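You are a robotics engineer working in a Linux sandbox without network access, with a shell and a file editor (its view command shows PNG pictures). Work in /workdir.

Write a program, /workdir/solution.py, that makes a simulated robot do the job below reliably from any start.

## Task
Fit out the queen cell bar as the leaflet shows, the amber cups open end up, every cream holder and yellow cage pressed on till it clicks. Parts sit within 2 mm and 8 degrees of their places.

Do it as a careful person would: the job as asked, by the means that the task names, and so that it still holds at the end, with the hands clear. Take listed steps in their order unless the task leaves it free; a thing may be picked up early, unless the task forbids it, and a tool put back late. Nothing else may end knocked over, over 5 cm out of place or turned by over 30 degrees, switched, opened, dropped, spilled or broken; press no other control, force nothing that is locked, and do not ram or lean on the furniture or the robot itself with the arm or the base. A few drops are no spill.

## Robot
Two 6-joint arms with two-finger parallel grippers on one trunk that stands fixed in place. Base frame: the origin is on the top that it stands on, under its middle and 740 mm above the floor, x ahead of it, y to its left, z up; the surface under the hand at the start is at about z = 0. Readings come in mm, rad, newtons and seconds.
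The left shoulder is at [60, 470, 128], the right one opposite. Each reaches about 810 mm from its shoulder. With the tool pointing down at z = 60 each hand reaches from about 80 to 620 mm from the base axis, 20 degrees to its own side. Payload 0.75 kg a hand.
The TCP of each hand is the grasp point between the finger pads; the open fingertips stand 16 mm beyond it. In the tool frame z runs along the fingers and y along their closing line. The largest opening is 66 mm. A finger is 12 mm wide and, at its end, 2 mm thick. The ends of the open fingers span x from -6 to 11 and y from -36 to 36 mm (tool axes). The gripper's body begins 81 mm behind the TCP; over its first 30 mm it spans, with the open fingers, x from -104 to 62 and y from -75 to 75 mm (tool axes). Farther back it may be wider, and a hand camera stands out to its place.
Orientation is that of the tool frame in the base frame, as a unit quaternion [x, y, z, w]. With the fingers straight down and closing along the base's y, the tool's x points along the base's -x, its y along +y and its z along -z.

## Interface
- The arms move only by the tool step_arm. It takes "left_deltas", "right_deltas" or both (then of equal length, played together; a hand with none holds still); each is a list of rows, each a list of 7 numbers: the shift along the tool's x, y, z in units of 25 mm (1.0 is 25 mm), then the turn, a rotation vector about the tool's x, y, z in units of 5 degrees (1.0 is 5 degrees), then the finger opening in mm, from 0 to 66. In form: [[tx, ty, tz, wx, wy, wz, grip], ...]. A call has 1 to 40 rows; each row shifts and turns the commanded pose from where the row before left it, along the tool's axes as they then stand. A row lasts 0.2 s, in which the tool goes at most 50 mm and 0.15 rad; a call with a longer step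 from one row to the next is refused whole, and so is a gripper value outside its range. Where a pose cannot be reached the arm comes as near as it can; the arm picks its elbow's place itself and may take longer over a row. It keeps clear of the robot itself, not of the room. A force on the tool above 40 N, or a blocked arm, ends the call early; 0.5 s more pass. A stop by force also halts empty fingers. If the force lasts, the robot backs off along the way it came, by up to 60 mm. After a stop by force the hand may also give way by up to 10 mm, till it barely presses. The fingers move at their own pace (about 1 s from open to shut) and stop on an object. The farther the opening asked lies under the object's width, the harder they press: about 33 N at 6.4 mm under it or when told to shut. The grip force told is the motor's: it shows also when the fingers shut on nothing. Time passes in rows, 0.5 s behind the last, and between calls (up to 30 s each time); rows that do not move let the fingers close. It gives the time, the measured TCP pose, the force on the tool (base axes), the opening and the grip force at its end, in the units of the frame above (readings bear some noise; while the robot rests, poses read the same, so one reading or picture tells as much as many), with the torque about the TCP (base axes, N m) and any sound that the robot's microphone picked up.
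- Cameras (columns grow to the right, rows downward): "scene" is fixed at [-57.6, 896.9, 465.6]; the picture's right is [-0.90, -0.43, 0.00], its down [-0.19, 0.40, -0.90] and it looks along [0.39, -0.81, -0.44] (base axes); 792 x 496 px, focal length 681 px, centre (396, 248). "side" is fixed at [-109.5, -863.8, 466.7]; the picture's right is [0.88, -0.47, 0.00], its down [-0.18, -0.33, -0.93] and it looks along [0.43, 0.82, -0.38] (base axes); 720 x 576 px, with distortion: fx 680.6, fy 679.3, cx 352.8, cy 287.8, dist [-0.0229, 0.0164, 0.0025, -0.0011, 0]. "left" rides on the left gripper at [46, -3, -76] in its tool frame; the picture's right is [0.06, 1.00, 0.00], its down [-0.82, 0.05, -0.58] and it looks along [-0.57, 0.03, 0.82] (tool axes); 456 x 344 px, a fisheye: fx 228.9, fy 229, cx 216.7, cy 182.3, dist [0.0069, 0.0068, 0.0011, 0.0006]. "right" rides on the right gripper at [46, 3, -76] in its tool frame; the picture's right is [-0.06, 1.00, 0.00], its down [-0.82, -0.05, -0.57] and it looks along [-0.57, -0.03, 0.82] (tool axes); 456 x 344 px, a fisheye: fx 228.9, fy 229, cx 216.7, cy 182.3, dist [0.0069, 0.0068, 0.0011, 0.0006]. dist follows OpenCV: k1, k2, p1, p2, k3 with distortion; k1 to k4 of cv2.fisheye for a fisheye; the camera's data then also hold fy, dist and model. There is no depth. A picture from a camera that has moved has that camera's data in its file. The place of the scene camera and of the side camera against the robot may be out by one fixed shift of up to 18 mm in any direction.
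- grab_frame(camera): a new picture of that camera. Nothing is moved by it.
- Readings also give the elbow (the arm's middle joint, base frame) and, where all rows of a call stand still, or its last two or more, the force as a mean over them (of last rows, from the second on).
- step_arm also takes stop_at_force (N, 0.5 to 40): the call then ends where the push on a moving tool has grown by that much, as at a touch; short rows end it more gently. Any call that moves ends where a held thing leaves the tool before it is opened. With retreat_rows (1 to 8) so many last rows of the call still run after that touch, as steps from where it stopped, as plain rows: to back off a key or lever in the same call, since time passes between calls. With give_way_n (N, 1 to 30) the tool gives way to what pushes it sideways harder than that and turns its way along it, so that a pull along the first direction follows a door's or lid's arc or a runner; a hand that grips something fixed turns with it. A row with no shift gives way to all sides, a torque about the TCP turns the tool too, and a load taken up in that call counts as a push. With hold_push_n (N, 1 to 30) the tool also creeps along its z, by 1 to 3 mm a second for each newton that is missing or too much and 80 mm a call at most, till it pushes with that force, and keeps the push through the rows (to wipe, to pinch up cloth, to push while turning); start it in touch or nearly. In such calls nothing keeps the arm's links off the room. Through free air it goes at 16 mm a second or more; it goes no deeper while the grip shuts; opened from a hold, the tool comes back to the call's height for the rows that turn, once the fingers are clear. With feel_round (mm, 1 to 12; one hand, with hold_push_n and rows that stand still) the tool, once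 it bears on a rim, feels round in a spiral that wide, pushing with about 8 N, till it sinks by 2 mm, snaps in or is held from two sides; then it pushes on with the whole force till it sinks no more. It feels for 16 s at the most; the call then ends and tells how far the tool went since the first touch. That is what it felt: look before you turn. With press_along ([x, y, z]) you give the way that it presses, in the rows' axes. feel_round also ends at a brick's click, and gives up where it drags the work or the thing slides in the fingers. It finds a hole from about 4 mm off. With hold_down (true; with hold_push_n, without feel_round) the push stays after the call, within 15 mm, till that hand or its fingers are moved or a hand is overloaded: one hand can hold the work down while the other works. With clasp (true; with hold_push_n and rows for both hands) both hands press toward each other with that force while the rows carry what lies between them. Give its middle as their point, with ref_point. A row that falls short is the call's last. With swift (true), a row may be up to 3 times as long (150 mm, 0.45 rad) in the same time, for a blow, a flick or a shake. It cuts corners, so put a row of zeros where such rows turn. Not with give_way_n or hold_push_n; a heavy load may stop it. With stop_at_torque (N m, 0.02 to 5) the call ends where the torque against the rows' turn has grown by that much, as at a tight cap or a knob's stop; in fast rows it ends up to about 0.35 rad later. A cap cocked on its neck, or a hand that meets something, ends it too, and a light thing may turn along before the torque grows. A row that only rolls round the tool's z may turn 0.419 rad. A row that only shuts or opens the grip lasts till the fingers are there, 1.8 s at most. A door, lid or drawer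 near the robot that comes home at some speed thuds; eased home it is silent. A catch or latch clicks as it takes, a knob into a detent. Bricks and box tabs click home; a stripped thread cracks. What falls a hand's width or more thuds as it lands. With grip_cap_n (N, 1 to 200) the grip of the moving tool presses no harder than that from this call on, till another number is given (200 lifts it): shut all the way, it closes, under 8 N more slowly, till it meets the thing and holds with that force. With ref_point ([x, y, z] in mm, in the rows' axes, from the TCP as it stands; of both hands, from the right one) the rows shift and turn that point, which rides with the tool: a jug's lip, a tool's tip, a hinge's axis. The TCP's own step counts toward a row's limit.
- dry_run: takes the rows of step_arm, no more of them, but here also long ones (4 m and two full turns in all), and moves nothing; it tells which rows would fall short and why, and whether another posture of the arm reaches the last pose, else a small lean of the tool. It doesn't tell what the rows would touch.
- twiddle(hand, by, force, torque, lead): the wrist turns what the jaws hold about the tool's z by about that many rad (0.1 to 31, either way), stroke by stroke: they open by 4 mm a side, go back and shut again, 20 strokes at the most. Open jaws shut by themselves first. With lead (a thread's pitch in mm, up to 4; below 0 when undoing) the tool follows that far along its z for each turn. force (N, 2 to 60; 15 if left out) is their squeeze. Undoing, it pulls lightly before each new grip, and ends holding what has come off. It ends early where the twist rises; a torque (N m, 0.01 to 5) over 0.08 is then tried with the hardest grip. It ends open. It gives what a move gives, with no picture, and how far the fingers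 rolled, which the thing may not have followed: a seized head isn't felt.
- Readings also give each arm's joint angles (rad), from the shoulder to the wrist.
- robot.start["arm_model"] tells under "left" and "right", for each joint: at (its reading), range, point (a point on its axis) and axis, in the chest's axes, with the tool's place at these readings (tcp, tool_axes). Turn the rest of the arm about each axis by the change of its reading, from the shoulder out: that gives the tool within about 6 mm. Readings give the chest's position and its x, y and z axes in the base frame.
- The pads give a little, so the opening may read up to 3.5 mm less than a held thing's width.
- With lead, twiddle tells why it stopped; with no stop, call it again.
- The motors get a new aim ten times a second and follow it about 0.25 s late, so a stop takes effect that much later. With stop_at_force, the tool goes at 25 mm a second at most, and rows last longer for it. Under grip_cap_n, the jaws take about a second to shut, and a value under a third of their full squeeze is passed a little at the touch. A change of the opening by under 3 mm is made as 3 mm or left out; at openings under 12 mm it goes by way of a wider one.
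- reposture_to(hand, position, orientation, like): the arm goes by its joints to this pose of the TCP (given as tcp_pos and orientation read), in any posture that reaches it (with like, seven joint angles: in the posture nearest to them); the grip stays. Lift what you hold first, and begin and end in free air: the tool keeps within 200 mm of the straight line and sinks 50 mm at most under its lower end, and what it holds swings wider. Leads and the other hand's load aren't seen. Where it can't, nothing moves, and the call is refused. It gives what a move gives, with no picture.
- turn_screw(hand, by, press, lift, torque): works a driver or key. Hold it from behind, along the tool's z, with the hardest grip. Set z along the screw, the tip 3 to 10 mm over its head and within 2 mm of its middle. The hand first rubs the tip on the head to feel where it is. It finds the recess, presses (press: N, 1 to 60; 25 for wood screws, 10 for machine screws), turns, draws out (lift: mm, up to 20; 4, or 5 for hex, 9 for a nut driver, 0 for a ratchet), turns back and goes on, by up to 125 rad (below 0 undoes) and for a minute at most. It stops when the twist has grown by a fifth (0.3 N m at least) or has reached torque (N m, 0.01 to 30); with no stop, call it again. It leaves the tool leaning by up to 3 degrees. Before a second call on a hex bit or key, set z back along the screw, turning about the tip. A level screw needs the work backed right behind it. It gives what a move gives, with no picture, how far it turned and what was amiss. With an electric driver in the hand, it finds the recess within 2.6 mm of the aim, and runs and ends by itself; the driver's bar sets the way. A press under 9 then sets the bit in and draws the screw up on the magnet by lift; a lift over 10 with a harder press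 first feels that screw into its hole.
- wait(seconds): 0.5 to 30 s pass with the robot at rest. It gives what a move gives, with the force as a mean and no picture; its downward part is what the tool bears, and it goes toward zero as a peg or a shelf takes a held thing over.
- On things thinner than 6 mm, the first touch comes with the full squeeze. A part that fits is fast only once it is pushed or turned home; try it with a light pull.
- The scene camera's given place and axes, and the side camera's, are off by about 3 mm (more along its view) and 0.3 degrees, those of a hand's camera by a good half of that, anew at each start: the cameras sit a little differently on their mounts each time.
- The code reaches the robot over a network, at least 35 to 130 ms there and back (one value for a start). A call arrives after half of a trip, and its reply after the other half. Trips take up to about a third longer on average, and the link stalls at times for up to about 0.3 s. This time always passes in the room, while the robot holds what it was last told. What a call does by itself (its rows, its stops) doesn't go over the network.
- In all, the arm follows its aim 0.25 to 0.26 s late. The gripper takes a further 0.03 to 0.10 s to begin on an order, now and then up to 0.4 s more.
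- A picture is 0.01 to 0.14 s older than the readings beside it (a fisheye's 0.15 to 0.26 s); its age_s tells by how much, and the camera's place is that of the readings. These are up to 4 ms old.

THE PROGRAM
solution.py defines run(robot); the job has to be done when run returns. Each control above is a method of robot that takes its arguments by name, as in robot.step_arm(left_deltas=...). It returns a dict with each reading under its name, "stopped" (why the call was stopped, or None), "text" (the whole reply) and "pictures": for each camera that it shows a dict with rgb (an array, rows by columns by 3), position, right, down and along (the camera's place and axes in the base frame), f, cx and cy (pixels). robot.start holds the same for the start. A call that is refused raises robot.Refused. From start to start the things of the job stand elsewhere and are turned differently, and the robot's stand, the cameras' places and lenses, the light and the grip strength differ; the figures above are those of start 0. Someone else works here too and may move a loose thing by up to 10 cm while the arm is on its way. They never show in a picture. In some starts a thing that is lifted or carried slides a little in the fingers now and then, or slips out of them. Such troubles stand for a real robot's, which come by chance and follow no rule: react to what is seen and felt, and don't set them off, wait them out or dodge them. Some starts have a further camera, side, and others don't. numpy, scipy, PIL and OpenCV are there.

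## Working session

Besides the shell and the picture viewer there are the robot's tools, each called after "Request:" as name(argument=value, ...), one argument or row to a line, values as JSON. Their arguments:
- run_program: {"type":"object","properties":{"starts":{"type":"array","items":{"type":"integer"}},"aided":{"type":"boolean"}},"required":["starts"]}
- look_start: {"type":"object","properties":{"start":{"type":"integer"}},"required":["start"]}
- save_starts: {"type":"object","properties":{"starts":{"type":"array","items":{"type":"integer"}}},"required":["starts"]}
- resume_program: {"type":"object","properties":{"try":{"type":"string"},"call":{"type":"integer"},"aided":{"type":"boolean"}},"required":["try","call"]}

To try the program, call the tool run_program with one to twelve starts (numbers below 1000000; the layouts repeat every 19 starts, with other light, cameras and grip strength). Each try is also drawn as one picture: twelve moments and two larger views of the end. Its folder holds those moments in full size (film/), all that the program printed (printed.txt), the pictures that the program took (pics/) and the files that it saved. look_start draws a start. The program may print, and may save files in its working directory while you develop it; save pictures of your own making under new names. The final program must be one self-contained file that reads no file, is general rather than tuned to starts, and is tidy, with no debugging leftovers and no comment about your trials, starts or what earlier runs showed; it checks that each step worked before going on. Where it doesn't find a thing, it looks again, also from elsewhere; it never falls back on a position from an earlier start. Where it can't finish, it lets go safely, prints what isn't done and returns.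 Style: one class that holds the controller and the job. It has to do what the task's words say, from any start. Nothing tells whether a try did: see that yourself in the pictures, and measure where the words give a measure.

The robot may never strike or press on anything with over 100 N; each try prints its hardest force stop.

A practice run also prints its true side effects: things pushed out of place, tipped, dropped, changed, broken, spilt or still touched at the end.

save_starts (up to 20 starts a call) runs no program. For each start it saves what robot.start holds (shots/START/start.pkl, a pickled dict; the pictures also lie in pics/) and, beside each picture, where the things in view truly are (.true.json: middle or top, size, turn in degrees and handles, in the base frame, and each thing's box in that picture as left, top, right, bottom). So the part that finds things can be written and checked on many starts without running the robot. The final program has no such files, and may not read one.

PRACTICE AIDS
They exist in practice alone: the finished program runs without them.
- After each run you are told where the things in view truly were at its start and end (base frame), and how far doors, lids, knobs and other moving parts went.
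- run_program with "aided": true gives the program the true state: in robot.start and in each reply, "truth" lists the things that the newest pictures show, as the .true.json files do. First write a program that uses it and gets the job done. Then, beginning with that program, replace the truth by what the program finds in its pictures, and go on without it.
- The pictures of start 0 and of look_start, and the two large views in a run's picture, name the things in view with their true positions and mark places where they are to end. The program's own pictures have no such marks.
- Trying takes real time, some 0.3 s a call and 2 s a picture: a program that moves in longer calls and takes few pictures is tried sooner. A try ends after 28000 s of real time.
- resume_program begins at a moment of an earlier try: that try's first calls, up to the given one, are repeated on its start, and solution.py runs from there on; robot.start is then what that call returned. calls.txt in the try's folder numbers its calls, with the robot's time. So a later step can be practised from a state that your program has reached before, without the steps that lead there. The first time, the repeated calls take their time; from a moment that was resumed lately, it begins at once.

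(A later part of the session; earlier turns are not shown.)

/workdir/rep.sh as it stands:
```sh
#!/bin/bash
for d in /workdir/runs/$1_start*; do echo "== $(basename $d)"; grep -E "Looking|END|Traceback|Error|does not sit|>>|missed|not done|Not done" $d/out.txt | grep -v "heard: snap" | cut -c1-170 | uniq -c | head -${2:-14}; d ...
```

```bash
cd /workdir && cat src/10*.py src/20*.py
```

```text
"""Fits out the queen cell bar: holders on the studs, cups in the holders, cages over the cups."""
import contextlib
import functools
import itertools
from types import SimpleNamespace as Record

import cv2
import numpy as np
from scipy import ndimage
from scipy.spatial.transform import Rotation

HANDS = ("left", "right")
MOVING_JOINTS = [0, 1, 3, 4, 5, 6]
EX, EY, UP = np.eye(3)
TOOL_DOWN = np.diag([-1.0, 1.0, -1.0])

# The arm: masses in kg, give of the joints in rad per N m, their slack in rad (bare, per N m).
LINK_MASSES = (0.8, 0.7, 0.8)
JOINT_GIVE = np.array([0.0, 3.4, 2.8, 0.0, 0.0, 0.0]) * 1e-3
JOINT_SLACK = np.array([4.8, 2.5, 6.8, 2.2, 1.5, 4.0]) * 1e-3
SLACK_PER_LOAD = np.array([0.0, 1.35, 0.0, 0.0, 0.0, 0.0]) * 1e-3
LINK_FLEX = np.array([0.0, 0.0, 1.5, 3.0, 2.5, 0.0]) * 1e-3
# How far a joint's command has to lead its reading, in rad, for each N m that it is to press with.
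JOINT_YIELD = np.array([23.3, 3.8, 4.4, 100.0, 27.0, 96.0]) * 1e-3
# Spread of the calibration's unknowns: joint offsets, flex of the links, camera shift, camera turn.
CALIBRATION_SPREAD = np.r_[0.02, 0.02, 0.02, 0.05, 0.05, 0.07, 0.0007, 0.0012, 0.003, 0.003,
                           [2.0] * 3, [0.004] * 3]

# One finger's outline as its camera sees it (tool frame, y from the pad's face, mm):
# outer knuckle, near corner of the tip, far corner of the tip, far edge of the pad.
FINGER_OUTLINE = np.array([[17.6, 19.3, -30.5], [7.6, 0.0, 18.0], [-2.0, 0.0, 18.0], [-20.6, 4.5, -43.3]])

# The hand's hull (tool frame, mm). A finger's sections: z, least x, greatest x, thickness, margin.
FINGER_SECTIONS = ((17, -5, 11, 3, 0), (7, -7, 12, 7, 1), (-5, -11, 14, 11, 2), (-18, -15, 16, 16, 3),
                   (-32, -19, 18, 21, 4), (-48, -23, 23, 27, 6), (-64, -25, 25, 32, 8))
BODY_HULL = np.array([[x, y, z, 10] for x in np.linspace(-104, 62, 9) for y in np.linspace(-75, 75, 8)
                      for z in (-81, -111, -150) if z == -81 or x in (-104, 62) or abs(y) == 75])
FINGERTIP, TIP_HALF_WIDTH = np.array([2.5, 0.0, 17.0]), 8.0
PITCHES = (-55, -45, -30, -15, 0, 15, 25, 35)
PITCH_LIMITS = (-70.0, 50.0)
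APPROACH = 30.0
HARDEST_PUSH = 27
MOST_ROUNDS = 100
# Ways round an obstacle, smallest first: the arm is raised, drawn in and swung aside.
DETOURS = sorted((np.array([swing, -lift - 0.6 * fold, fold, 0, 0, 0])
                  for lift in (0, 0.06, 0.13, 0.22, 0.35, 0.5, 0.8) for fold in (0, 0.4, 0.8, 1.3)
                  for swing in (0, -0.15, 0.15, -0.4, 0.4)), key=lambda detour: np.abs(detour) @ [3, 2, 0, 0, 0, 0])

# The jig in its own frame (y along the bar), as boxes: y of the middle, half x, half y, foot, top.
JIG_FOOT = 0.9
SOCKET_YS = (-75.0, -25.0, 25.0, 75.0)
JIG_BOXES = np.array([[0, 34.3, 144.1, 0, 19.3], [0, 13.1, 129.7, 19.3, 31.6]]
                     + [[y, 12.3, 12.35, 31.6, 32.8] for y in SOCKET_YS]
                     + [[y, 27.8, 7.8, 32.5, 34.5] for y in (-116, 116)]) + [0, 0, 0, JIG_FOOT, JIG_FOOT]
PLATE_TOP = JIG_BOXES[2, 4]

# Where the left hand looks over the table from (x, y, pitch); the right one mirrors it.
OVERVIEW_STOPS = ((260, 420, 5), (380, 450, -8), (380, 200, -8), (270, 120, 5), (150, 210, 3))
OVERVIEW_SHIFTS = (0, 0, -50, 40, -90)
HEADINGS = np.arange(-180.0, 180.0, 20.0)
PLAN_CELL = 3.0
PLAN_GRID = np.moveaxis(np.mgrid[-60:730:PLAN_CELL, -750:660:PLAN_CELL], 0, -1)
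# The boards' looks and half sizes; the leaflet's half width and lean.
BOARDS = {"green": (60.0, 110.0, 2.5), "brown": (25.0, 100.0, 11.0)}
LEAFLET_HALF, LEAFLET_LEAN = 210.0, 34.0

# Light wood: lightness, redness and blueness as logarithms, and how far cameras and light may take them.
HIGHLIGHT_KNEE = 205
WOOD_TONES, WOOD_TONE_SPREAD = np.array([5.1, 0.21, -0.32]), np.array([0.7, 0.16, 0.22])

# The parts, in mm about their middles, in the order in which they are fitted.
# seat: the height of a fitted part's middle over the socket plate. entry: how much higher it first meets anything.
# width: what the fingers read when they hold it. squeeze: their force. slant: how aslant it may be set down.
# holds: where along its axis the fingertips go when it stands, and when it lies.
# pixel, scale: the grain at which it is matched. least: the score of a match that is to be believed.
# vague: by how many degrees its lean in one picture may be wrong.
# profile: radius and height of each corner from the foot's middle to the top's, and the shade of the face after it.
SHAPES = {
    "holder": Record(radius=11.0, half=8.0, seat=8.0, entry=8.0, width=21.0, squeeze=200, slant=20,
                     holds=((-4, -2, 0), (0.5,)), pixel=0.5, scale=2.0, least=60, vague=9, slots=0, profile=np.array([
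        [0, -0.5, -0.7], [7, -0.5, -0.8], [7, -8, 0], [11, -8, -0.45], [11, 3, -0.36], [9.5, 3, -0.2], [9.5, 6.7, -0.08],
        [8.05, 8, 0], [7.05, 8, 0], [6.1, 6.6, -0.5], [6.1, 3.5, -0.29], [0, 3.5, 0]])),
    "cup": Record(radius=6.0, half=6.5, seat=17.8, entry=5.0, width=11.0, squeeze=12, slant=15,
                  holds=((0.5, 2), (-2.5,)), pixel=0.4, scale=2.0, least=70, vague=9, slots=0, profile=np.array([
        [0, -6.5, 0], [4.9, -6.5, -0.1], [5.5, 6.5, 0], [4, 6.5, -0.93], [3.6, -5, -1.3], [0, -5, 0]])),
    "cage": Record(radius=11.5, half=34.0, seat=45.3, entry=13.0, width=21.0, squeeze=200, slant=0,
                   holds=((12, 18), (8, 0, 18, -8, -18, 26, -26)), pixel=0.8, scale=4.0, least=700, vague=1, slots=8, profile=np.array([
        [0, 32, -0.7], [9.4, 32, -0.65], [9.4, -34, 0], [11, -34, 0], [11, -24.2, -0.15], [10.8, 26.6, 0],
        [10.8, 34, 0], [0, 34, 0]])),
}
KINDS = list(SHAPES)
# How a rendering's layers (outline, shade, normals, rim of the outline) usually show in the likeness and in
# the lightness: their strengths, the spread of these, and the picture's noise.
LAYER_MODELS = ((np.array([0.85, 0, 0, 0, 0, 0]), np.array([0.06, 0.1, 0.01, 0.01, 0.01, 0.3]), 0.25),
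                (np.array([0, 1.0, 0, 0, 0.22, 0]), np.array([0.4, 0.06, 0.1, 0.1, 0.1, 0.1]), 0.2))
SLOTTED_FACE = 4


def unit(v):
    v = np.asarray(v, float)
    return v / np.maximum(np.linalg.norm(v, axis=-1, keepdims=True), 1e-12)


def turn(vector):
    """The rotation matrix of a rotation vector."""
    return cv2.Rodrigues(np.asarray(vector, float))[0]


def turn_of(matrix):
    return Rotation.from_matrix(matrix).as_rotvec()


def about(axis, degrees):
    return turn(np.radians(degrees) * np.asarray(axis, float))


def tool_axes(heading, pitch):
    """The tool pointing down, its camera away from the heading; a pitch below 0 points it toward the heading."""
    return about(UP, heading) @ TOOL_DOWN @ about(EY, pitch)


def bearing(vector):
    return np.degrees(np.arctan2(vector[1], vector[0]))


def wrap(degrees):
    return (degrees + 180) % 360 - 180


def angle_between(a, b):
    return np.degrees(np.arccos(np.clip(np.dot(unit(a), unit(b)), -1, 1)))


def nearest_rotation(matrix):
    u, _, vt = np.linalg.svd(np.asarray(matrix, float))
    return u @ vt


def frame_of(axis):
    """Some right-handed axes whose third is this direction."""
    x, y, z = axis / np.linalg.norm(axis)
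    sign = 1.0 if z >= 0 else -1.0
    k = -1 / (sign + z)
    return np.array([[1 + sign * x * x * k, x * y * k, x], [sign * x * y * k, sign + y * y * k, y], [-sign * x, -y, z]])


def rim_points(axis, radius, half):
    """Points round both ends and the middle of a cylinder."""
    angles = np.linspace(0, 2 * np.pi, 8, endpoint=False)
    return np.array([[radius * np.cos(a), radius * np.sin(a), h] for a in angles for h in (-half, 0, half)]) @ frame_of(axis).T


def outline_of(part):
    shape = SHAPES[part.kind]
    return part.centre + rim_points(part.axis, shape.radius, shape.half)


def likely_part(kind, centre, axis, promise, doubt=5.0, known=False):
    """A loose part: how well worth a look it is, how far (mm) it may be off, and whether it has been measured."""
    return Record(kind=kind, centre=centre, axis=axis, promise=promise, doubt=doubt, known=known)


def apart(a, b):
    """The level distance between two points."""
    return np.linalg.norm((a - b)[:2])


def reach_down(kind, axis):
    """How far below its middle a part's lowest point lies."""
    return SHAPES[kind].half * abs(axis[2]) + SHAPES[kind].radius * np.hypot(*axis[:2])


def lean_of(held):
    """The pitch of the tool at which the part that it holds is upright."""
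    return np.degrees(np.arctan2(held.axis[0], -held.axis[2]))


def loose_ways(axis, across, height, tilt):
    """The ways in which a part that is not held may be off."""
    return np.r_[np.c_[np.diag([across, across, height]), np.zeros((3, 3))],
                 np.c_[np.zeros((2, 3)), frame_of(axis)[:, :2].T * tilt]]


def jacobian(function, x, steps):
    """The function's value at x and its derivatives by forward differences."""
    value = function(x)
    columns = [(function(x + step * e) - value) / step for step, e in zip(steps, np.eye(len(x)))]
    return value, np.array(columns).T


def sample(image, pixels, interpolation=cv2.INTER_LINEAR):
    pixels = np.asarray(pixels, np.float32)
    return cv2.remap(image, pixels[..., 0], pixels[..., 1], interpolation)


def to_pixels(lens, points):
    """Projects points of the camera's frame through a fisheye."""
    radius = np.maximum(np.hypot(points[..., 0], points[..., 1]), 1e-9)
    theta = np.arctan2(radius, points[..., 2])
    bent = theta * np.polyval([*lens.dist[::-1], 1.0], theta ** 2)
    return points[..., :2] * (bent / radius)[..., None] * lens.focal + lens.centre


def to_rays(lens, pixels):
    flat = (np.asarray(pixels, float) - lens.centre) / lens.focal
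    bent = np.maximum(np.linalg.norm(flat, axis=-1), 1e-9)
    theta = bent
    for _ in range(8):
        theta = bent / np.polyval([*lens.dist[::-1], 1.0], theta ** 2)
    return np.concatenate([flat * (np.sin(theta) / bent)[..., None], np.cos(theta)[..., None]], -1)


def rays_hit_box(points, eye, low, high):
    """Tells for each point whether the box lies between it and the eye."""
    way = eye - points + 1e-9
    first, second = (low - points) / way, (high - points) / way
    enter, leave = np.minimum(first, second).max(1), np.maximum(first, second).min(1)
    return (enter < leave) & (leave > 0) & (enter < 1)


def ramp(values, low, high):
    return np.clip((values - low) / (high - low), 0, 1)


def likeness(kind, tones):
    """From 0 to 1, how much each pixel's tones are those of a thing of this kind."""
    light, red, blue = np.moveaxis(tones, -1, 0)
    green = -red - 0.6 * blue
    if kind == "cage":
        return ramp(blue, -0.25, -0.8) * ramp(green, -0.05, 0.25)
    if kind == "cup":
        return ramp(red, 0.1, 0.35) * ramp(blue, -0.2, -0.6)
    if kind == "far cup":
        return np.maximum(likeness("cup", tones), 0.7 * ramp(red, 0.07, 0.2) * ramp(light, -0.8, -0.55))
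    if kind == "holder":
        return ramp(green, 0.005, 0.07) * ramp(red, -0.01, -0.08) * ramp(red, -0.33, -0.17) * ramp(light, -1.3, -0.9)
    if kind == "far holder":
        return cv2.morphologyEx(blur(likeness("holder", tones), 0.6), cv2.MORPH_OPEN, cv2.getStructuringElement(cv2.MORPH_ELLIPSE, (5, 5)))
    if kind == "green":
        return ramp(red, -0.2, -0.35) * ramp(green, 0.15, 0.3)
    if kind == "brown":
        return ramp(red, 0.1, 0.25) * ramp(blue, -0.6, -0.35)
    if kind == "table":
        return ramp(np.abs(red), 0.12, 0.06) * ramp(np.abs(blue), 0.16, 0.1) * ramp(light, -0.7, -0.5)
    if kind == "jig":
        return ramp(light, -0.35, -0.75) * ramp(red, -0.05, 0.05) - 0.4
    return ramp(blue, 0.07, 0.16) * ramp(light, -0.8, -0.5)


def render(shape, centre, axis, eye, rays, softness):
    """The layers of a part's look along rays from an eye."""
    frame = frame_of(axis)
    origin, ways = (eye - centre) @ frame, rays.reshape(-1, 3) @ frame
    flat, toward = (ways[:, :2] ** 2).sum(1), ways[:, :2] @ origin[:2]
    near = np.flatnonzero(toward ** 2 >= flat * (origin[:2] @ origin[:2] - shape.radius ** 2))
    ways, flat, toward = ways[near], flat[near], toward[near]
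    corners, edges = shape.profile[:-1, :2], np.diff(shape.profile[:, :2], axis=0)
    outward, upward = unit(edges[:, ::-1] * [1, -1]).T[..., None]
    gap = outward * corners[:, :1] + upward * (corners[:, 1:] - origin[2])
    a = outward ** 2 * flat - (upward * ways[:, 2]) ** 2 + 1e-15
    b = outward ** 2 * toward + upward * ways[:, 2] * gap
    c = outward ** 2 * (origin[:2] @ origin[:2]) - gap ** 2
    depths = (-b - np.sign(outward) * np.sqrt(np.maximum(b * b - a * c, 0))) / a
    radii = np.sqrt(np.maximum(origin[:2] @ origin[:2] + depths * (2 * toward + depths * flat), 1e-9))
    across, up = radii - corners[:, :1], origin[2] + depths * ways[:, 2] - corners[:, 1:]
    along = (across * edges[:, :1] + up * edges[:, 1:]) / (edges ** 2).sum(1, keepdims=True)
    depths[(np.abs(across * outward + up * upward) > 1e-3) | (np.abs(along - 0.5) > 0.5)] = np.inf
    hit = np.flatnonzero(depths.min(0) < np.inf)
    face = depths[:, hit].argmin(0)
    points = origin + depths[face, hit, None] * ways[hit]
    normals = np.c_[points[:, :2] / radii[face, hit, None] * outward[face], upward[face]] @ frame.T
    layers = np.zeros((rays[..., 0].size, 5), np.float32)
    ripple = np.cos(2 * np.pi * shape.slots * along[face, hit]) * (face == SLOTTED_FACE) * bool(shape.slots)
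    layers[near[hit]] = np.c_[np.ones(len(hit)), shape.profile[face, 2] * (1 - ripple), normals]
    layers = blur(layers.reshape(*rays.shape[:2], 5), softness)
    return np.dstack([layers, 4 * layers[..., 0] * (1 - layers[..., 0])])


def blur(image, sigma):
    return cv2.GaussianBlur(image, (0, 0), sigma)


def match_plan(plan, pattern, reach, yaws):
    """For each cell of a plan, the best score of a pattern of weights(x, y), and the turn that gives it."""
    count = int(reach / PLAN_CELL)
    grid = np.moveaxis(np.mgrid[-count:count + 1, -count:count + 1], 0, -1) * PLAN_CELL
    patterns = [pattern(*np.moveaxis(grid @ about(UP, yaw)[:2, :2], -1, 0)).astype(np.float32) for yaw in yaws]
    scores = np.array([cv2.filter2D(plan, -1, weights, borderType=cv2.BORDER_CONSTANT) for weights in patterns])
    return scores.max(0), np.asarray(yaws)[scores.argmax(0)]


def best_match(plan, pattern, reach, yaws):
    """The score, place and turn of a pattern's best match in a plan."""
    scores, turns = match_plan(plan, pattern, reach, yaws)
    cell = np.unravel_index(scores.argmax(), scores.shape)
    return scores[cell], np.r_[PLAN_GRID[cell], 0], turns[cell]


def slab_pattern(half_x, half_y, rim, x, y):
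    """A rectangle against its surroundings."""
    outside = np.maximum(np.abs(x) - half_x, np.abs(y) - half_y)
    inner = ramp(outside, PLAN_CELL / 2, -PLAN_CELL / 2)
    outer = (1 - inner) * (outside < rim)
    return inner / inner.sum() - 1.5 * outer / outer.sum()


def leaflet_pattern(x, y):
    """The strip over the leaflet's foot against the table before and beside it."""
    strip = (x > 0) & (x < 24) & (np.abs(y) < LEAFLET_HALF)
    around = (np.abs(x) < 24) & (np.abs(y) < LEAFLET_HALF + 30) & ~strip
    return strip / strip.sum() - around / around.sum()


def jig_pattern(x, y):
    """The jig's dark base and plates against its light bar and the table."""
    x, y = np.abs(x), np.abs(y)
    base = (x < 35) & (y < 145)
    light = (x < 13) & (y < 130) & (np.abs(np.abs(y - 50) - 25) > 12)
    return (base - 2.5 * light - 0.8 * ((x < 52) & (y < 175) & ((x > 39) | (y > 150)))) / base.sum()


def box(middle, axes, half):
    return np.r_[middle, np.ravel(axes), half]


def distances(points, boxes):
    """From each point to the nearest of the boxes."""
    local = np.matmul(points - boxes[:, None, :3], boxes[:, 3:12].reshape(-1, 3, 3))
    beyond = np.abs(local) - boxes[:, None, 12:]
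    return (np.linalg.norm(np.maximum(beyond, 0), axis=-1) + np.minimum(beyond.max(-1), 0)).min(0)


def hidden(points, eye, boxes):
    """Tells for each point whether one of the boxes hides it from the eye."""
    frames = [(each[:3], each[3:12].reshape(3, 3), each[12:]) for each in boxes]
    return np.any([rays_hit_box((points - middle) @ axes, (eye - middle) @ axes, -half, half)
                   for middle, axes, half in frames], 0)


@functools.lru_cache(None)
def hand_hull(opening):
    """Spheres (x, y, z, radius) that cover the fingers and the gripper's body."""
    fingers = [[x, side * (opening / 2 + y), z, margin] for z, low, high, thickness, margin in FINGER_SECTIONS
               for x in np.linspace(low, high, 3) for y in (0, thickness) for side in (-1, 1)]
    return np.r_[fingers, BODY_HULL]


class Setback(Exception):
    """A step did not work; the job looks again and goes on."""


class QueenCellBar:
    """The controller of both arms and the job."""

    def __init__(self, robot):
        self.robot = robot
        self.reply = robot.start
        self.arms = {hand: self.build_arm(hand) for hand in HANDS}
        self.jig = None
        self.jig_sightings = []
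        self.fixtures = {}
        self.table = np.ones(PLAN_GRID.shape[:2], np.float32)
        self.parts = []
        self.misses = []
        self.clicks = 0
        self.calibrated = False
        self.sockets = [Record(y=y, stack=[]) for y in SOCKET_YS]

    # ------------------------------------------------------------------ kinematics

    def build_arm(self, hand):
        """Takes an arm's dimensions from the robot's own model."""
        start = self.robot.start
        model = start["arm_model"][hand]
        chest = np.array(start["chest axes"], float).T
        points = np.array(model["point"], float)[MOVING_JOINTS] @ chest.T + start["chest position"]
        tcp = chest @ model["tcp"] + start["chest position"]
        shoulder, elbow, wrist = points[1], points[2], points[4]
        upper = np.linalg.norm(elbow - shoulder)
        side = chest @ model["axis"][1]
        lean = np.arctan2((elbow - shoulder) @ np.cross(side, UP), (elbow - shoulder)[2])
        arm = Record(hand=hand, shoulder=shoulder, upper=upper, fore=np.linalg.norm(wrist - elbow),
                     tool=np.linalg.norm(tcp - wrist), crank=lean - model["at"][1],
                     sense=np.sign(model["axis"][0][2]), limits=np.array(model["range"])[MOVING_JOINTS],
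                     calibration=np.zeros(len(CALIBRATION_SPREAD)), finger_fit=None,
                     bias=np.zeros(6), play=np.zeros(6), grip=66.0, held=None, lens=None, table_tones=[],
                     snags=[], parked=False)
        arm.q = self.read_joints(arm)
        arm.home = self.posture(arm, shoulder * [1, 0.9, 0] + [200, 0, 300], TOOL_DOWN)
        arm.command = arm.q + self.sag(arm, arm.q)
        return arm

    @staticmethod
    def chain(arm, q):
        """The tool's place and axes at these joint angles, with a point and the axis of each joint."""
        base = turn(UP * arm.sense * q[0])
        side = base[:, 1]
        elbow = arm.shoulder + arm.upper * (base @ [np.sin(q[1] + arm.crank), 0, np.cos(q[1] + arm.crank)])
        fore = base @ turn(EY * (q[1] + q[2])) @ turn(UP * arm.sense * q[3])
        wrist = elbow + arm.fore * fore[:, 2]
        axes = fore @ turn(EY * q[4]) @ turn(UP * arm.sense * q[5])
        return (wrist + arm.tool * axes[:, 2], axes,
                np.array([arm.shoulder, arm.shoulder, elbow, wrist, wrist, wrist]),
                np.array([UP * arm.sense, side, side, fore[:, 2] * arm.sense, fore[:, 1], axes[:, 2] * arm.sense]))

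    @staticmethod
    def posture(arm, place, axes):
        """The joint angles that reach a pose, the wrist always bent the same way; None if it is too far."""
        reach = place - arm.tool * axes[:, 2] - arm.shoulder
        span, a, b = np.linalg.norm(reach), arm.upper, arm.fore
        if not abs(a - b) + 1 < span < a + b - 1e-3:
            return None
        heading, slope = np.arctan2(reach[1], reach[0]), np.arctan2(np.hypot(*reach[:2]), reach[2])
        shoulder = slope - np.arccos((a * a + span * span - b * b) / (2 * a * span)) - arm.crank
        fore = slope + np.arccos((b * b + span * span - a * a) / (2 * b * span))
        w = (turn(UP * heading) @ turn(EY * fore)).T @ axes
        return np.array([arm.sense * heading, shoulder, fore - shoulder, arm.sense * np.arctan2(w[1, 2], w[0, 2]),
                         np.arccos(np.clip(w[2, 2], -1, 1)), arm.sense * np.arctan2(w[2, 1], -w[2, 0])])

    def loads(self, arm, q):
        """The torque that the arm's own weight puts on each joint, in N m."""
        place, axes, points, joint_axes = self.chain(arm, q)
        centres = (0.4 * points[1] + 0.6 * points[2], (points[2] + points[4]) / 2, place - 110 * axes[:, 2])
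        torques = np.zeros(6)
        for mass, centre, carriers in zip(LINK_MASSES, centres, (2, 3, 6)):
            lever = (centre - points[:carriers]) * 9.81e-3 * mass
            torques[:carriers] += lever[:, 0] * joint_axes[:carriers, 1] - lever[:, 1] * joint_axes[:carriers, 0]
        return torques

    def sag(self, arm, q):
        return -JOINT_GIVE * self.loads(arm, q)

    def slack(self, arm, q):
        return JOINT_SLACK + SLACK_PER_LOAD * np.abs(self.loads(arm, q))

    def joint_errors(self, arm, q, calibration=None):
        """How far the links truly stand from the motors' readings."""
        calibration = arm.calibration if calibration is None else calibration
        return calibration[:6] + (LINK_FLEX + np.r_[0, calibration[6:10], 0]) * self.loads(arm, q)

    def pose(self, arm, q=None, calibration=None):
        """The tool's true place and axes at these readings (by default the present ones)."""
        q = arm.q if q is None else q
        return self.chain(arm, q + self.joint_errors(arm, q, calibration))[:2]

    def solve(self, arm, place, axes):
        """The readings at which the tool truly has this pose, or None."""
        q = self.posture(arm, place, axes)
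        return None if q is None else q - self.joint_errors(arm, q)

    def read_joints(self, arm):
        """The joint readings, refined by the finer reading of the tool's pose."""
        rough = np.array(self.reply[f"{arm.hand}_joint angles"], float)[MOVING_JOINTS]
        axes = Rotation.from_quat(self.reply[f"{arm.hand}_orientation"]).as_matrix()
        return self.refine_joints(arm, rough, np.array(self.reply[f"{arm.hand}_tcp_pos"], float), axes, 0.002)

    def refine_joints(self, arm, rough, place, axes, axes_spread):
        now, now_axes, points, joint_axes = self.chain(arm, rough)
        rows = np.r_[np.cross(joint_axes, now - points).T / 0.1, joint_axes.T / axes_spread, np.eye(6) / 0.002]
        gaps = np.r_[(place - now) / 0.1, turn_of(axes @ now_axes.T) / axes_spread, np.zeros(6)]
        return rough + np.linalg.lstsq(rows, gaps, rcond=None)[0]

    # ------------------------------------------------------------------ motion

    def take(self, reply):
        """Notes a reply's readings, and where each joint stands within its slack."""
        self.reply = reply
        heard = [line for line in reply["text"].splitlines() if line.startswith("heard")]
        self.clicks += any("snap" in line or "click" in line for line in heard)
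        for arm in self.arms.values():
            arm.q = self.read_joints(arm)
            lag, slack = arm.command - arm.q - self.sag(arm, arm.q), self.slack(arm, arm.q)
            arm.play = np.clip(lag - arm.bias, -slack, slack)
            arm.bias = np.clip(lag - arm.play, -0.03, 0.03)
        return reply

    @staticmethod
    def snag(arm, q, reason):
        """A setback in a posture, which is shunned from now on."""
        arm.snags.append(q)
        return Setback(reason)

    def opening(self, arm):
        return self.reply[f"{arm.hand}_opening"]

    def between(self, arm, start, end, step=30.0):
        """Joint angles evenly spaced from start to end, each a short row from the one before."""
        swing = np.abs(end - start)
        length = np.linalg.norm(self.chain(arm, end)[0] - self.chain(arm, start)[0])
        count = int(max(length / step, swing.sum() / 0.14, swing[:3].max() / 0.06)) + 1
        return list(np.linspace(start, end, count + 1)[1:])

    def send(self, arm, commands, rest=0, **options):
        """Plays a list of joint commands as rows of step_arm, then some rows that stand still."""
        knots = [arm.command, *commands]
        commands = [q for a, b in zip(knots, knots[1:]) for q in self.between(arm, a, b)] + [knots[-1]] * rest
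        for first in range(0, len(commands), 40):
            batch = commands[first:first + 40]
            poses = [self.chain(arm, q)[:2] for q in [arm.command] + batch]
            rows = [[*(axes.T @ (end - start) / 25), *(np.degrees(turn_of(axes.T @ end_axes)) / 5), arm.grip]
                    for (start, axes), (end, end_axes) in zip(poses, poses[1:])]
            reply = self.robot.step_arm(**{f"{arm.hand}_deltas": np.array(rows).tolist()}, **options)
            arm.command = batch[-1]
            self.take(reply)
            if reply["stopped"]:
                arm.command, arm.bias = arm.q, np.zeros(6)
                raise self.snag(arm, arm.q, reply["stopped"])
        return self.reply

    def aim_for(self, arm, q, motion):
        """The command that brings the joints to q, each coming from the side that its motion tells."""
        play = np.where(np.abs(motion) > 4e-4, np.sign(motion) * self.slack(arm, q), arm.play)
        return q + self.sag(arm, q) + arm.bias + play

    def glide(self, arm, place, axes=None, step=8.0):
        """Moves the tool along a straight line to a pose."""
        here, here_axes = self.pose(arm)
        swing = np.zeros(3) if axes is None else turn_of(axes @ here_axes.T)
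        count = int(max(np.linalg.norm(place - here) / step, np.linalg.norm(swing) / 0.08)) + 1
        path = [arm.q]
        for share in np.arange(1, count + 1) / count:
            q = self.solve(arm, here + share * (place - here), turn(share * swing) @ here_axes)
            if q is None or np.abs(q - path[-1]).max() > 0.6:
                raise Setback("a place is out of reach")
            path.append(q)
        return self.send(arm, [self.aim_for(arm, q, q - arm.q) for q in path[1:]])

    def reposture(self, arm, q):
        """Goes by the joints to these readings; this also makes the commanded pose known again."""
        command = q + self.sag(arm, q)
        place, axes = self.chain(arm, command)[:2]
        reply = self.robot.reposture_to(hand=arm.hand, position=place.tolist(),
                                        orientation=Rotation.from_matrix(axes).as_quat().tolist(),
                                        like=np.insert(command, 2, 0.0).tolist())
        arm.command, arm.bias = command, np.zeros(6)
        return self.take(reply)

    def settle(self, arm, place, axes, tip, tolerance=0.4, height_tolerance=1.0, tries=10):
        """Nudges the joints till a point of the tool lies where that pose would put it."""
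        goal = place + axes @ tip
        weights = np.r_[1, 1, tolerance / height_tolerance, [25.0] * 3]
        for attempt in range(tries + 1):
            here, here_axes, points, joint_axes = self.chain(arm, arm.q + self.joint_errors(arm, arm.q))
            point = here + here_axes @ tip
            error = np.r_[goal - point, turn_of(axes @ here_axes.T)]
            if attempt == tries or (np.linalg.norm(error[:2]) < tolerance and abs(error[2]) < height_tolerance
                                    and np.linalg.norm(error[3:]) < 0.025):
                return error[:3]
            rates = np.r_[np.cross(joint_axes, point - points).T, joint_axes.T] * weights[:, None]
            choices = []
            for used in itertools.product((0, 1), repeat=3):
                free = np.array(used + (1, 1, 1), bool)
                motion = np.zeros(6)
                motion[free] = np.linalg.solve(rates[:, free].T @ rates[:, free] + 30 * np.eye(free.sum()),
                                               rates[:, free].T @ (error * weights))
                reversals = (motion[:3] * arm.play[:3] < 0).sum()
                cost = ((rates @ motion - error * weights) ** 2).sum() + (0.3 * sum(used) + reversals) * tolerance ** 2
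                choices.append((cost, motion))
            motion = min(choices, key=lambda choice: choice[0])[1]
            self.send(arm, [self.aim_for(arm, arm.q + motion, motion)])

    def set_grip(self, arm, opening, **options):
        arm.grip = min(float(opening), 66.0)
        return self.send(arm, [], rest=2, **options)
```

```bash
cd /workdir && ./rep.sh 026 20
```

```text
== 026_start0
      1 Looking again: the cup is no longer there.
      1 A cup does not sit right; it is taken up again.
      1 END calls 1346 views 241 t 2028 real 2802 cpu 239 [3, 3, 3, 3]
== 026_start10
      2 Looking again: the holder is no longer there.
      1 A cup does not sit right; it is taken up again.
      1 END calls 1452 views 279 t 2318 real 3085 cpu 281 [3, 3, 3, 3]
== 026_start11
      1 END calls 1165 views 210 t 1894 real 2667 cpu 230 [3, 3, 3, 3]
== 026_start12
      1 Looking again: the holder is no longer there.
      2 Looking again: no holder is where one seemed to be.
      1 Looking again: the holder is no longer there.
      9 Looking again: no holder is where one seemed to be.
      1 Traceback (most recent call last):
      1     if s.nsurv>14: raise RuntimeError('too many surveys')
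      1 RuntimeError: too many surveys
      1 END calls 916 views 231 t 1599 real 1257 cpu 166 [0, 1, 1, 1]
== 026_start14
      1 END calls 1295 views 247 t 2284 real 3008 cpu 280 [3, 3, 3, 3]
== 026_start15
      1 Looking again: the fingers cannot get down to the cage.
      1 END calls 1408 views 259 t 2452 real 3137 cpu 307 [3, 3, 3, 3]
== 026_start16
      1 Looking again: the holder is no longer there.
      1 A cup does not sit right; it is taken up again.
      1 Looking again: a cup does not go home.
== 026_start17
      2 Looking again: no cup is where one seemed to be.
      1 Looking again: no clear way was found.
      1 END calls 1460 views 273 t 2393 real 3090 cpu 284 [3, 3, 3, 3]
== 026_start18
      1 Looking again: no holder is where one seemed to be.
      3 Looking again: no clear way was found.
      1 END calls 1324 views 261 t 2354 real 3029 cpu 288 [3, 3, 3, 3]
== 026_start2
      1 Looking again: no holder is where one seemed to be.
      2 Looking again: no cup is where one seemed to be.
      1 END calls 1329 views 264 t 2297 real 2977 cpu 274 [3, 3, 3, 3]
== 026_start3
      1 END calls 1272 views 228 t 2077 real 2909 cpu 273 [3, 3, 3, 3]
== 026_start9
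      1 Looking again: no cup is where one seemed to be.
      1 Looking again: no cage is where one seemed to be.
      1 Looking again: no clear way was found.
      1 END calls 1557 views 295 t 2776 real 3335 cpu 342 [3, 3, 3, 3]
```

```bash
cd /workdir && cat src/30*.py src/40*.py
```

```text
    # ------------------------------------------------------------------ pictures

    def look(self, arm):
        """A picture of this hand's camera, once the arm is at rest."""
        self.send(arm, [], rest=1)
        return self.make_view(arm, self.robot.grab_frame(camera=arm.hand)["pictures"][arm.hand])

    def make_view(self, arm, picture):
        place = np.array(picture["position"], float)
        axes = nearest_rotation(np.array([picture["right"], picture["down"], picture["along"]]).T)
        image = np.asarray(picture["rgb"], np.float32)
        if arm.lens is None:
            tcp, hand_axes = self.chain(arm, arm.q)[:2]
            lens = Record(focal=np.array([picture["f"], picture["fy"]]), dist=list(picture["dist"]),
                          centre=np.array([picture["cx"], picture["cy"]]),
                          place=hand_axes.T @ (place - tcp), axes=hand_axes.T @ axes)
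            lens.rays = to_rays(lens, np.moveaxis(np.indices(image.shape[:2])[::-1], 0, -1))
            arm.lens = lens
        hand_axes = axes @ arm.lens.axes.T
        q = self.refine_joints(arm, arm.q, place - hand_axes @ arm.lens.place, hand_axes, 0.0003)
        view = self.place_view(Record(arm=arm, lens=arm.lens, q=q, image=image, opening=self.opening(arm)))
        view.tones = self.tones(view)
        return view

    def mount(self, arm, calibration=None):
        """The camera's true place and axes in the tool's frame."""
        calibration = arm.calibration if calibration is None else calibration
        return arm.lens.place + calibration[10:13], turn(calibration[13:16]) @ arm.lens.axes

    def camera_pose(self, arm, q, calibration=None):
        tcp, hand_axes = self.pose(arm, q, calibration)
        place, axes = self.mount(arm, calibration)
        return tcp + hand_axes @ place, hand_axes @ axes

    def place_view(self, view):
        """Gives a view the camera pose that the calibration now tells, and a mask of what the fingers leave free."""
        view.eye, view.axes = self.camera_pose(view.arm, view.q)
        view.free = self.free_pixels(view.arm, view.opening, margin=1.0 if view.arm.finger_fit else 3.5)
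        return view

    def tones(self, view):
        """Each pixel's lightness, redness and blueness, against those of the table."""
        image, room = blur(view.image, 0.6), 256.0 - HIGHLIGHT_KNEE
        image = np.minimum(image, HIGHLIGHT_KNEE) + room * np.arctanh(np.maximum(image - HIGHLIGHT_KNEE, 0) / room)
        red, green, blue = np.moveaxis(np.log(image + 6), -1, 0)
        tones = np.stack([green, red - green, blue - green], -1)
        wood = (view.free & ((view.lens.rays @ view.axes[2]) < -0.6) & (view.image.max(-1) < 245)
                & (np.abs(tones - WOOD_TONES) < WOOD_TONE_SPREAD).all(-1))
        if wood.sum() > 3000 and len(view.arm.table_tones) < 9:
            view.arm.table_tones.append(np.median(tones[wood], 0))
        return tones - np.median(view.arm.table_tones or [WOOD_TONES], 0).astype(np.float32)

    def free_pixels(self, arm, opening, margin):
        eye, axes = self.mount(arm)
        ahead = unit(axes[:, 2] * [1, 0, 1])
        frame = np.array([EY, np.cross(ahead, EY), ahead]).T
        rays = arm.lens.rays @ axes.T @ frame
        across, down = np.moveaxis(rays[..., :2] / np.maximum(rays[..., 2:], 1e-3), -1, 0)
        free = arm.lens.rays[..., 2] > np.cos(np.radians(57))
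        for side in (-1, 1):
            outline = ((FINGER_OUTLINE + [0, opening / 2, 0]) * [1, side, 1] - eye) @ frame
            knuckle, near, far, heel = outline[:, :2] / outline[:, 2:] * [side, 1]
            beyond = far + 4 * (heel - far)
            slack = margin / 100
            inner = np.interp(down, [near[1], far[1], beyond[1]], [near[0], far[0], beyond[0]])
            upper = np.interp(side * across, [near[0], knuckle[0]], [near[1], knuckle[1] - 0.01])
            free &= (side * across < inner - slack) | (down < upper - slack)
        return free

    @staticmethod
    def project(view, points):
        return to_pixels(view.lens, (np.asarray(points, float) - view.eye) @ view.axes)

    @staticmethod
    def is_free(view, pixels):
        return sample(view.free.astype(np.uint8), np.atleast_2d(pixels)[None] if np.ndim(pixels) < 3 else pixels,
                      cv2.INTER_NEAREST).reshape(np.shape(pixels)[:-1]) > 0

    def without(self, view, outlines):
        """The view with what lies within these outlines of points counted as hidden."""
        covered = np.zeros(view.free.shape, np.uint8)
        for outline in outlines:
            cv2.fillConvexPoly(covered, cv2.convexHull(self.project(view, outline).astype(np.int32)), 1)
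        return Record(**{**vars(view), "free": view.free & ~ndimage.binary_dilation(covered, iterations=4)})

    @staticmethod
    def find_edges(view, pixels, normals, reach):
        """Along each normal, the offset and height of the steepest rise in brightness."""
        offsets = np.arange(-reach - 1, reach + 1.01, 0.5)
        profiles = sample(view.image[..., 1], pixels[:, None] + offsets[:, None] * normals[:, None], cv2.INTER_CUBIC)
        rises = profiles[:, 2:] - profiles[:, :-2]
        best = rises[:, 1:-1].argmax(1) + 1
        before, peak, after = (rises[np.arange(len(pixels)), best + k] for k in (-1, 0, 1))
        shift = 0.25 * (before - after) / np.minimum(before - 2 * peak + after, -1e-6)
        return offsets[best + 1] + np.clip(shift, -0.5, 0.5), np.where((peak >= before) & (peak >= after), peak, 0)

    def fit_edges(self, view, points, tangents, brighter, camera, prior, reaches, usable):
        """Fits the six numbers of camera(x) so that the model's edges meet those in the picture."""
        def pixels_of(x, these):
            eye, axes = camera(x)
            return to_pixels(view.lens, (these - eye) @ axes)

        x = np.zeros(6)
        for reach in reaches:
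            pixels = pixels_of(x, points)
            normals = unit(pixels_of(x, points + tangents) - pixels)[:, ::-1] * [1, -1]
            normals *= np.sign(((pixels_of(x, points + brighter) - pixels) * normals).sum(1))[:, None]
            offsets, rises = self.find_edges(view, pixels, normals, reach)
            tried = usable(pixels + normals * (reach + 1)) & usable(pixels - normals * (reach + 1))
            good = tried & (rises > 4)
            if good.sum() < 12:
                return None
            found = (pixels + normals * offsets[:, None])[good]
            for _ in range(4):
                gaps, rates = jacobian(lambda y: ((pixels_of(y, points[good]) - found) * normals[good]).sum(1),
                                       x, [1e-2] * 3 + [1e-4] * 3)
                weights = 1 / (1 + (gaps / (reach / 4)) ** 2) / (0.5 * reach) ** 2
                information = rates.T @ (rates * weights[:, None])
                x = x - np.linalg.solve(information + prior, rates.T @ (gaps * weights) + prior @ x)
        close = (np.abs(gaps) < 0.7).sum()
        return Record(x=x, information=information, prior=prior, count=close, share=close / tried.sum())

    # ------------------------------------------------------------------ the jig and the calibration

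    def fit_fingers(self, view):
        """Finds from the open fingers' outline how the camera sits on the gripper."""
        points, tangents, outward = [], [], []
        for side in (-1, 1):
            outline = (FINGER_OUTLINE + [0, view.opening / 2, 0]) * [1, side, 1]
            for a, b, shares, away in ((0, 1, np.linspace(0.35, 0.95, 14), EX), (1, 2, np.linspace(0.25, 0.75, 5), -side * EY),
                                       (2, 3, np.linspace(0.05, 0.8, 18), -side * EY)):
                points += [outline[a] + share * (outline[b] - outline[a]) for share in shares]
                tangents += [unit(outline[b] - outline[a])] * len(shares)
                outward += [away] * len(shares)
        arm = view.arm
        return self.fit_edges(view, np.array(points), np.array(tangents), np.array(outward),
                              lambda x: self.mount(arm, np.r_[np.zeros(10), x]), np.diag(CALIBRATION_SPREAD[10:] ** -2),
                              (12, 6, 3, 2), lambda pixels: np.ones(len(pixels), bool))

    def jig_edges(self, eye):
        """Points on the jig's contrasting edges that an eye sees, their directions and their brighter sides."""
        base_ys = np.arange(-140, 141, 5.0)
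        gap_ys = np.r_[[y + d for y in (-50, 0, 50) for d in range(-9, 10, 3)],
                       [y + d for y in (-98, 98) for d in range(-6, 7, 3)]]
        across = np.arange(-9, 10, 3.0)
        edges = [(0, 0, -1, base_ys[np.abs(base_ys) > 48], 1), (0, 0, 1, base_ys, 1)]
        for side in (-1, 1):
            edges += [(0, 1, side, np.arange(-30, 31, 5.0), 1), (1, 0, side, gap_ys, -1), (1, 1, side, across, -1)]
            edges += [(plate, 1, side, across, 1) for plate in range(2, 6)]
            for clamp in (6, 7):
                edges += [(clamp, 1, side, np.array([-25, -22, -19, 19, 22, 25]), -1),
                          (clamp, 0, side, np.arange(-5, 6, 3.3), -1)]
        points, outward, brighter, owners = [], [], [], []
        for block, axis, side, spots, sign in edges:
            middle, half_x, half_y, foot, top = JIG_BOXES[block]
            normal = side * np.eye(3)[axis]
            face = middle * EY + normal * (half_x, half_y)[axis]
            height = foot if (eye - face) @ normal > 0 else top
            points += [face + spot * np.eye(3)[1 - axis] + height * UP for spot in spots]
            outward += [normal] * len(spots)
            brighter += [sign * normal] * len(spots)
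            owners += [block] * len(spots)
        points, owners, seen = np.array(points), np.array(owners), np.ones(len(points), bool)
        stacks = [block for socket in self.sockets for block in self.stack_blocks(socket)]
        for block, (middle, half_x, half_y, foot, top) in enumerate([*JIG_BOXES, *stacks]):
            margin = np.where((owners == block) | (block < 2) | ((owners == 1) & (block < 6)), -0.2, 1.0)[:, None]
            seen &= ~rays_hit_box(points, eye, np.array([-half_x, middle - half_y, foot]) - margin,
                                  np.array([half_x, middle + half_y, top]) + margin)
        return points[seen], np.cross(UP, np.array(outward)[seen]), np.array(brighter)[seen]

    @staticmethod
    def jig_frame(jig):
        return np.array([jig[0], jig[1], 0.0]), turn(UP * jig[2])

    def seat(self, socket, kind=None):
        """The middle of a part of this kind when it sits on a socket; without a kind, that of the plate."""
        origin, axes = self.jig_frame(self.jig)
        return origin + axes @ [0, socket.y, PLATE_TOP + (SHAPES[kind].seat if kind else 0)]

    def fit_jig(self, view, jig, spread, search=0):
        """The camera's pose in the jig's frame; spread is how far (mm, rad) it may be from the expected one."""
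        origin, jig_axes = self.jig_frame(jig)
        eye, axes = jig_axes.T @ (view.eye - origin), jig_axes.T @ view.axes
        points, tangents, brighter = self.jig_edges(eye)
        if search:
            shifts = np.array(list(itertools.product(range(-search, search + 1), repeat=2)))
            sides = [to_pixels(view.lens, (points + 3 * sign * brighter - eye) @ axes) + shifts[:, None] for sign in (1, -1)]
            contrast = sample(view.image[..., 1], sides[0]) - sample(view.image[..., 1], sides[1])
            du, dv = shifts[(contrast * self.is_free(view, sides[0]) * self.is_free(view, sides[1])).sum(1).argmax()]
            axes = axes @ turn(np.array([dv, -du, 0]) / view.lens.focal[0])
        fit = self.fit_edges(view, points, tangents, brighter, lambda x: (eye + x[:3], turn(x[3:]) @ axes),
                             np.diag(np.repeat(spread, 3) ** -2.0), (5, 4, 3, 2, 1.5) if search else (4, 2.5, 1.5),
                             lambda pixels: self.is_free(view, pixels))
        if fit is None or fit.count < 45 or fit.share < 0.6:
            return None
        fit.eye, fit.axes, fit.arm, fit.q = eye + fit.x[:3], turn(fit.x[3:]) @ axes, view.arm, view.q
        return fit

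    def calibrate(self):
        """Solves for both arms' errors and the jig's place from all sightings of the jig and the fingers."""
        size = len(CALIBRATION_SPREAD)
        state = np.r_[self.arms["left"].calibration, self.arms["right"].calibration, self.jig]
        prior = np.diag(np.r_[CALIBRATION_SPREAD, CALIBRATION_SPREAD, 1e3, 1e3, 1.0] ** -2.0)
        scatter = np.diag(np.repeat([0.4, 0.0015], 3) ** 2)
        steps = np.r_[CALIBRATION_SPREAD * 1e-3, 1e-2, 1e-2, 1e-5]
        for _ in range(3):
            normal, slope = prior.copy(), prior @ np.r_[state[:-3], 0, 0, 0]
            for k, arm in enumerate(self.arms.values()):
                if arm.finger_fit:
                    own = slice(k * size + 10, k * size + 16)
                    normal[own, own] += arm.finger_fit.information
                    slope[own] += arm.finger_fit.information @ (state[own] - arm.finger_fit.x)
            for fit in self.jig_sightings:
                def gap(unknowns):
                    eye, axes = self.camera_pose(fit.arm, fit.q, unknowns[:size])
                    origin, jig_axes = self.jig_frame(unknowns[size:])
                    return np.r_[jig_axes.T @ (eye - origin) - fit.eye, turn_of(jig_axes.T @ axes @ fit.axes.T)]

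                own = np.r_[np.arange(size) + size * HANDS.index(fit.arm.hand), 2 * size + np.arange(3)]
                error, rates = jacobian(gap, state[own], steps)
                weight = np.linalg.inv(np.linalg.inv(fit.information + 1e-6 * np.eye(6)) + scatter)
                fit.misfit = error @ weight @ error
                weight /= 1 + fit.misfit / 200 if len(self.jig_sightings) > 6 and fit.settled else 1
                fit.settled = True
                normal[np.ix_(own, own)] += rates.T @ weight @ rates
                slope[own] += rates.T @ weight @ error
            state = state - np.linalg.solve(normal, slope)
        self.arms["left"].calibration, self.arms["right"].calibration, self.jig = np.split(state, [size, 2 * size])

    def note_jig(self, fit):
        fit.settled = False
        self.jig_sightings.append(fit)
        self.calibrate()

    # ------------------------------------------------------------------ keeping clear

    def robot_boxes(self):
        """Boxes round the robot's middle post and the stands of its arms."""
        post = [box([0, 0, 0], np.eye(3), [48, 48, 55]), box([0, 0, 70], np.eye(3), [33, 33, 60]),
                box([-75, 0, 330], about(EY, -20), [22, 22, 220])]
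        return post + [box(arm.shoulder * [1, 1, 0], np.eye(3), half) for arm in self.arms.values()
                       for half in ([100, 100, 15], [62, 62, 165])]

    def jig_boxes(self, blocks, margin=0.0):
        origin, axes = self.jig_frame(self.jig)
        return [box(origin + axes @ [0, y, top / 2], axes, np.array([half_x, half_y, top / 2]) + margin)
                for y, half_x, half_y, _, top in blocks]

    def obstacles(self, leave_out=None):
        """Boxes round all that stands on the table, but for one part or socket."""
        boxes = self.robot_boxes() + [each for fixture in self.fixtures.values() for each in fixture]
        if self.jig is not None:
            boxes += self.jig_boxes(self.jig_blocks(leave_out))
        for part in self.parts:
            if part is not leave_out and part.doubt < 10:
                shape = SHAPES[part.kind]
                half = np.array([shape.radius, shape.radius, shape.half]) + part.doubt
                boxes.append(box(part.centre, frame_of(part.axis), half))
        return np.array(boxes)

    def jig_blocks(self, leave_out=None):
        """The jig's boxes, with those round its clamp screws and round what stands on each socket."""
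        blocks = [*JIG_BOXES, *([y, 28, 8, 0, PLATE_TOP + 7] for y in JIG_BOXES[6:, 0])]
        return blocks + [block for socket in self.sockets if socket is not leave_out for block in self.stack_blocks(socket)]

    @staticmethod
    def stack_blocks(socket):
        shapes = [SHAPES[kind] for kind in socket.stack]
        return [[socket.y, 7, 7, PLATE_TOP, PLATE_TOP + 7]] + [
            [socket.y, shape.radius, shape.radius, PLATE_TOP, PLATE_TOP + shape.seat + shape.half] for shape in shapes]

    def levels(self, points):
        """The height of the table, board or jig under each point."""
        boxes = np.array(self.jig_boxes(self.jig_blocks()) + [self.fixtures[kind][0] for kind in BOARDS if kind in self.fixtures])
        local = np.matmul(points - boxes[:, None, :3], boxes[:, 3:12].reshape(-1, 3, 3))
        return ((np.abs(local) < boxes[:, None, 12:])[..., :2].all(-1) * 2 * boxes[:, None, 14]).max(0)

    def clearance(self, arm, q, boxes, opening, load=None):
        """The least distance of the arm, its hand and its load from the table and the boxes; none if it meets itself."""
        place, axes, joints, _ = self.chain(arm, q + self.joint_errors(arm, q))
        hull = hand_hull(opening)
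        if load:
            hull = np.r_[hull, np.insert(outline_of(load), 3, 1.0, axis=1)]
        hand = place + hull[:, :3] @ axes.T
        shoulder, elbow, wrist = joints[1], joints[2], joints[4]
        points = np.r_[hand, np.linspace(elbow, wrist, 9), np.linspace(wrist, place - 150 * axes[:, 2], 3)]
        radii = np.r_[hull[:, 3], np.full(12, 45.0)]
        room = np.minimum(points[:, 2], distances(points, boxes)) - radii
        links = np.array([box((a + b) / 2, frame_of(b - a), [20, 20, np.linalg.norm(b - a) / 2 - 30])
                          for a, b in ((shoulder, elbow), (elbow, wrist))])
        return room.min() if distances(hand[hull[:, 2] > -120], links).min() > 0 else -50.0

    def strain(self, arm, q):
        """A cost for joints near their limits, a straight wrist or elbow, and a rolled forearm."""
        margin = min((q - arm.limits[:, 0]).min(), (arm.limits[:, 1] - q).min())
        wrist, elbow = q[4], q[2] - arm.crank
        if margin < 0.06 or wrist < 0.25 or elbow < 0.2:
            return np.inf
        return 12 * (max(0.25 - margin, 0) + max(0.5 - wrist, 0) + max(0.5 - elbow, 0)) + 0.6 * abs(q[3])

    def stance(self, arm, place, axes, boxes, opening, rise=APPROACH, least=0.5):
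        """The posture, with its cost, in which the arm can go down to a pose from just above it; or None."""
        q = self.solve(arm, place, axes)
        above = self.solve(arm, place + rise * UP, axes) if rise and q is not None else q
        if above is None or np.abs(above - q).max() > 0.7:
            return None
        cost = max(self.strain(arm, q), self.strain(arm, above))
        rooms = []
        for each in [q, above] if rise else [q]:
            rooms.append(self.clearance(arm, each, boxes, opening) if cost < np.inf else -np.inf)
            if rooms[-1] < least:
                return None
        cost += max(4 - rooms[0], 0) * 0.5 + max(15 - rooms[-1], 0) * 0.1 + 0.15 * np.abs(q - arm.q).sum()
        cost += 8 * sum(np.abs(q - snag).max() < 0.4 for snag in arm.snags)
        return Record(cost=cost, arm=arm, q=q, above=above, place=place, axes=axes, rise=rise)

    def route(self, arm, goal):
        """The corners of a clear way through the joints' space to these readings, as low as may be."""
        boxes, start = self.obstacles(), arm.q
        opening = round(max(arm.grip, self.opening(arm)))
        ends = [self.clearance(arm, q, boxes, opening, arm.held) for q in (start, goal)]
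        need = min(12.0, min(ends) - 2)
        for detour in DETOURS:
            corners = [np.clip(q + detour, *(arm.limits + [0.05, -0.05]).T) for q in (start, goal)] + [goal]
            path = (q for a, b in zip([start] + corners, corners) for q in self.between(arm, a, b, step=14.0))
            if all(self.clearance(arm, q, boxes, opening, arm.held) >= need for q in path):
                return corners if detour.any() else [goal]
        raise self.snag(arm, goal, "no clear way was found")

    def travel(self, arm, goal):
        """Takes the arm through free air to these readings, the other arm being out of the way."""
        other = self.arms[HANDS[1 - HANDS.index(arm.hand)]]
        if not other.parked and goal is not arm.home:
            self.park(other)
        arm.parked = False
        corners = self.route(arm, goal)
        self.send(arm, [self.aim_for(arm, q, q - before) for before, q in zip([arm.q] + corners, corners) for _ in range(2)])
        if np.linalg.norm(self.pose(arm)[0] - self.pose(arm, goal)[0]) > 25:
            self.reposture(arm, arm.q)
            raise self.snag(arm, goal, "the arm fell short of its goal")

    def park(self, arm):
        self.travel(arm, arm.home)
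        arm.parked = True

    def vantages(self, arms, target, ranges, pitches, lean=12.0):
        """Postures from which a camera sees a point above its fingers, lean degrees off the tool's axis."""
        boxes, found = self.obstacles(), []
        sight = about(EY, -lean) @ UP
        for arm, distance, pitch, heading in itertools.product(arms, ranges, pitches, HEADINGS):
            axes = tool_axes(heading, pitch)
            place = target - axes @ (self.mount(arm)[0] + sight * distance)
            stance = self.stance(arm, place, axes, boxes, round(arm.grip), rise=0, least=12)
            if stance:
                stance.sight, stance.distance, stance.pitch = axes @ sight, distance, pitch
                found.append(stance)
        return found
```

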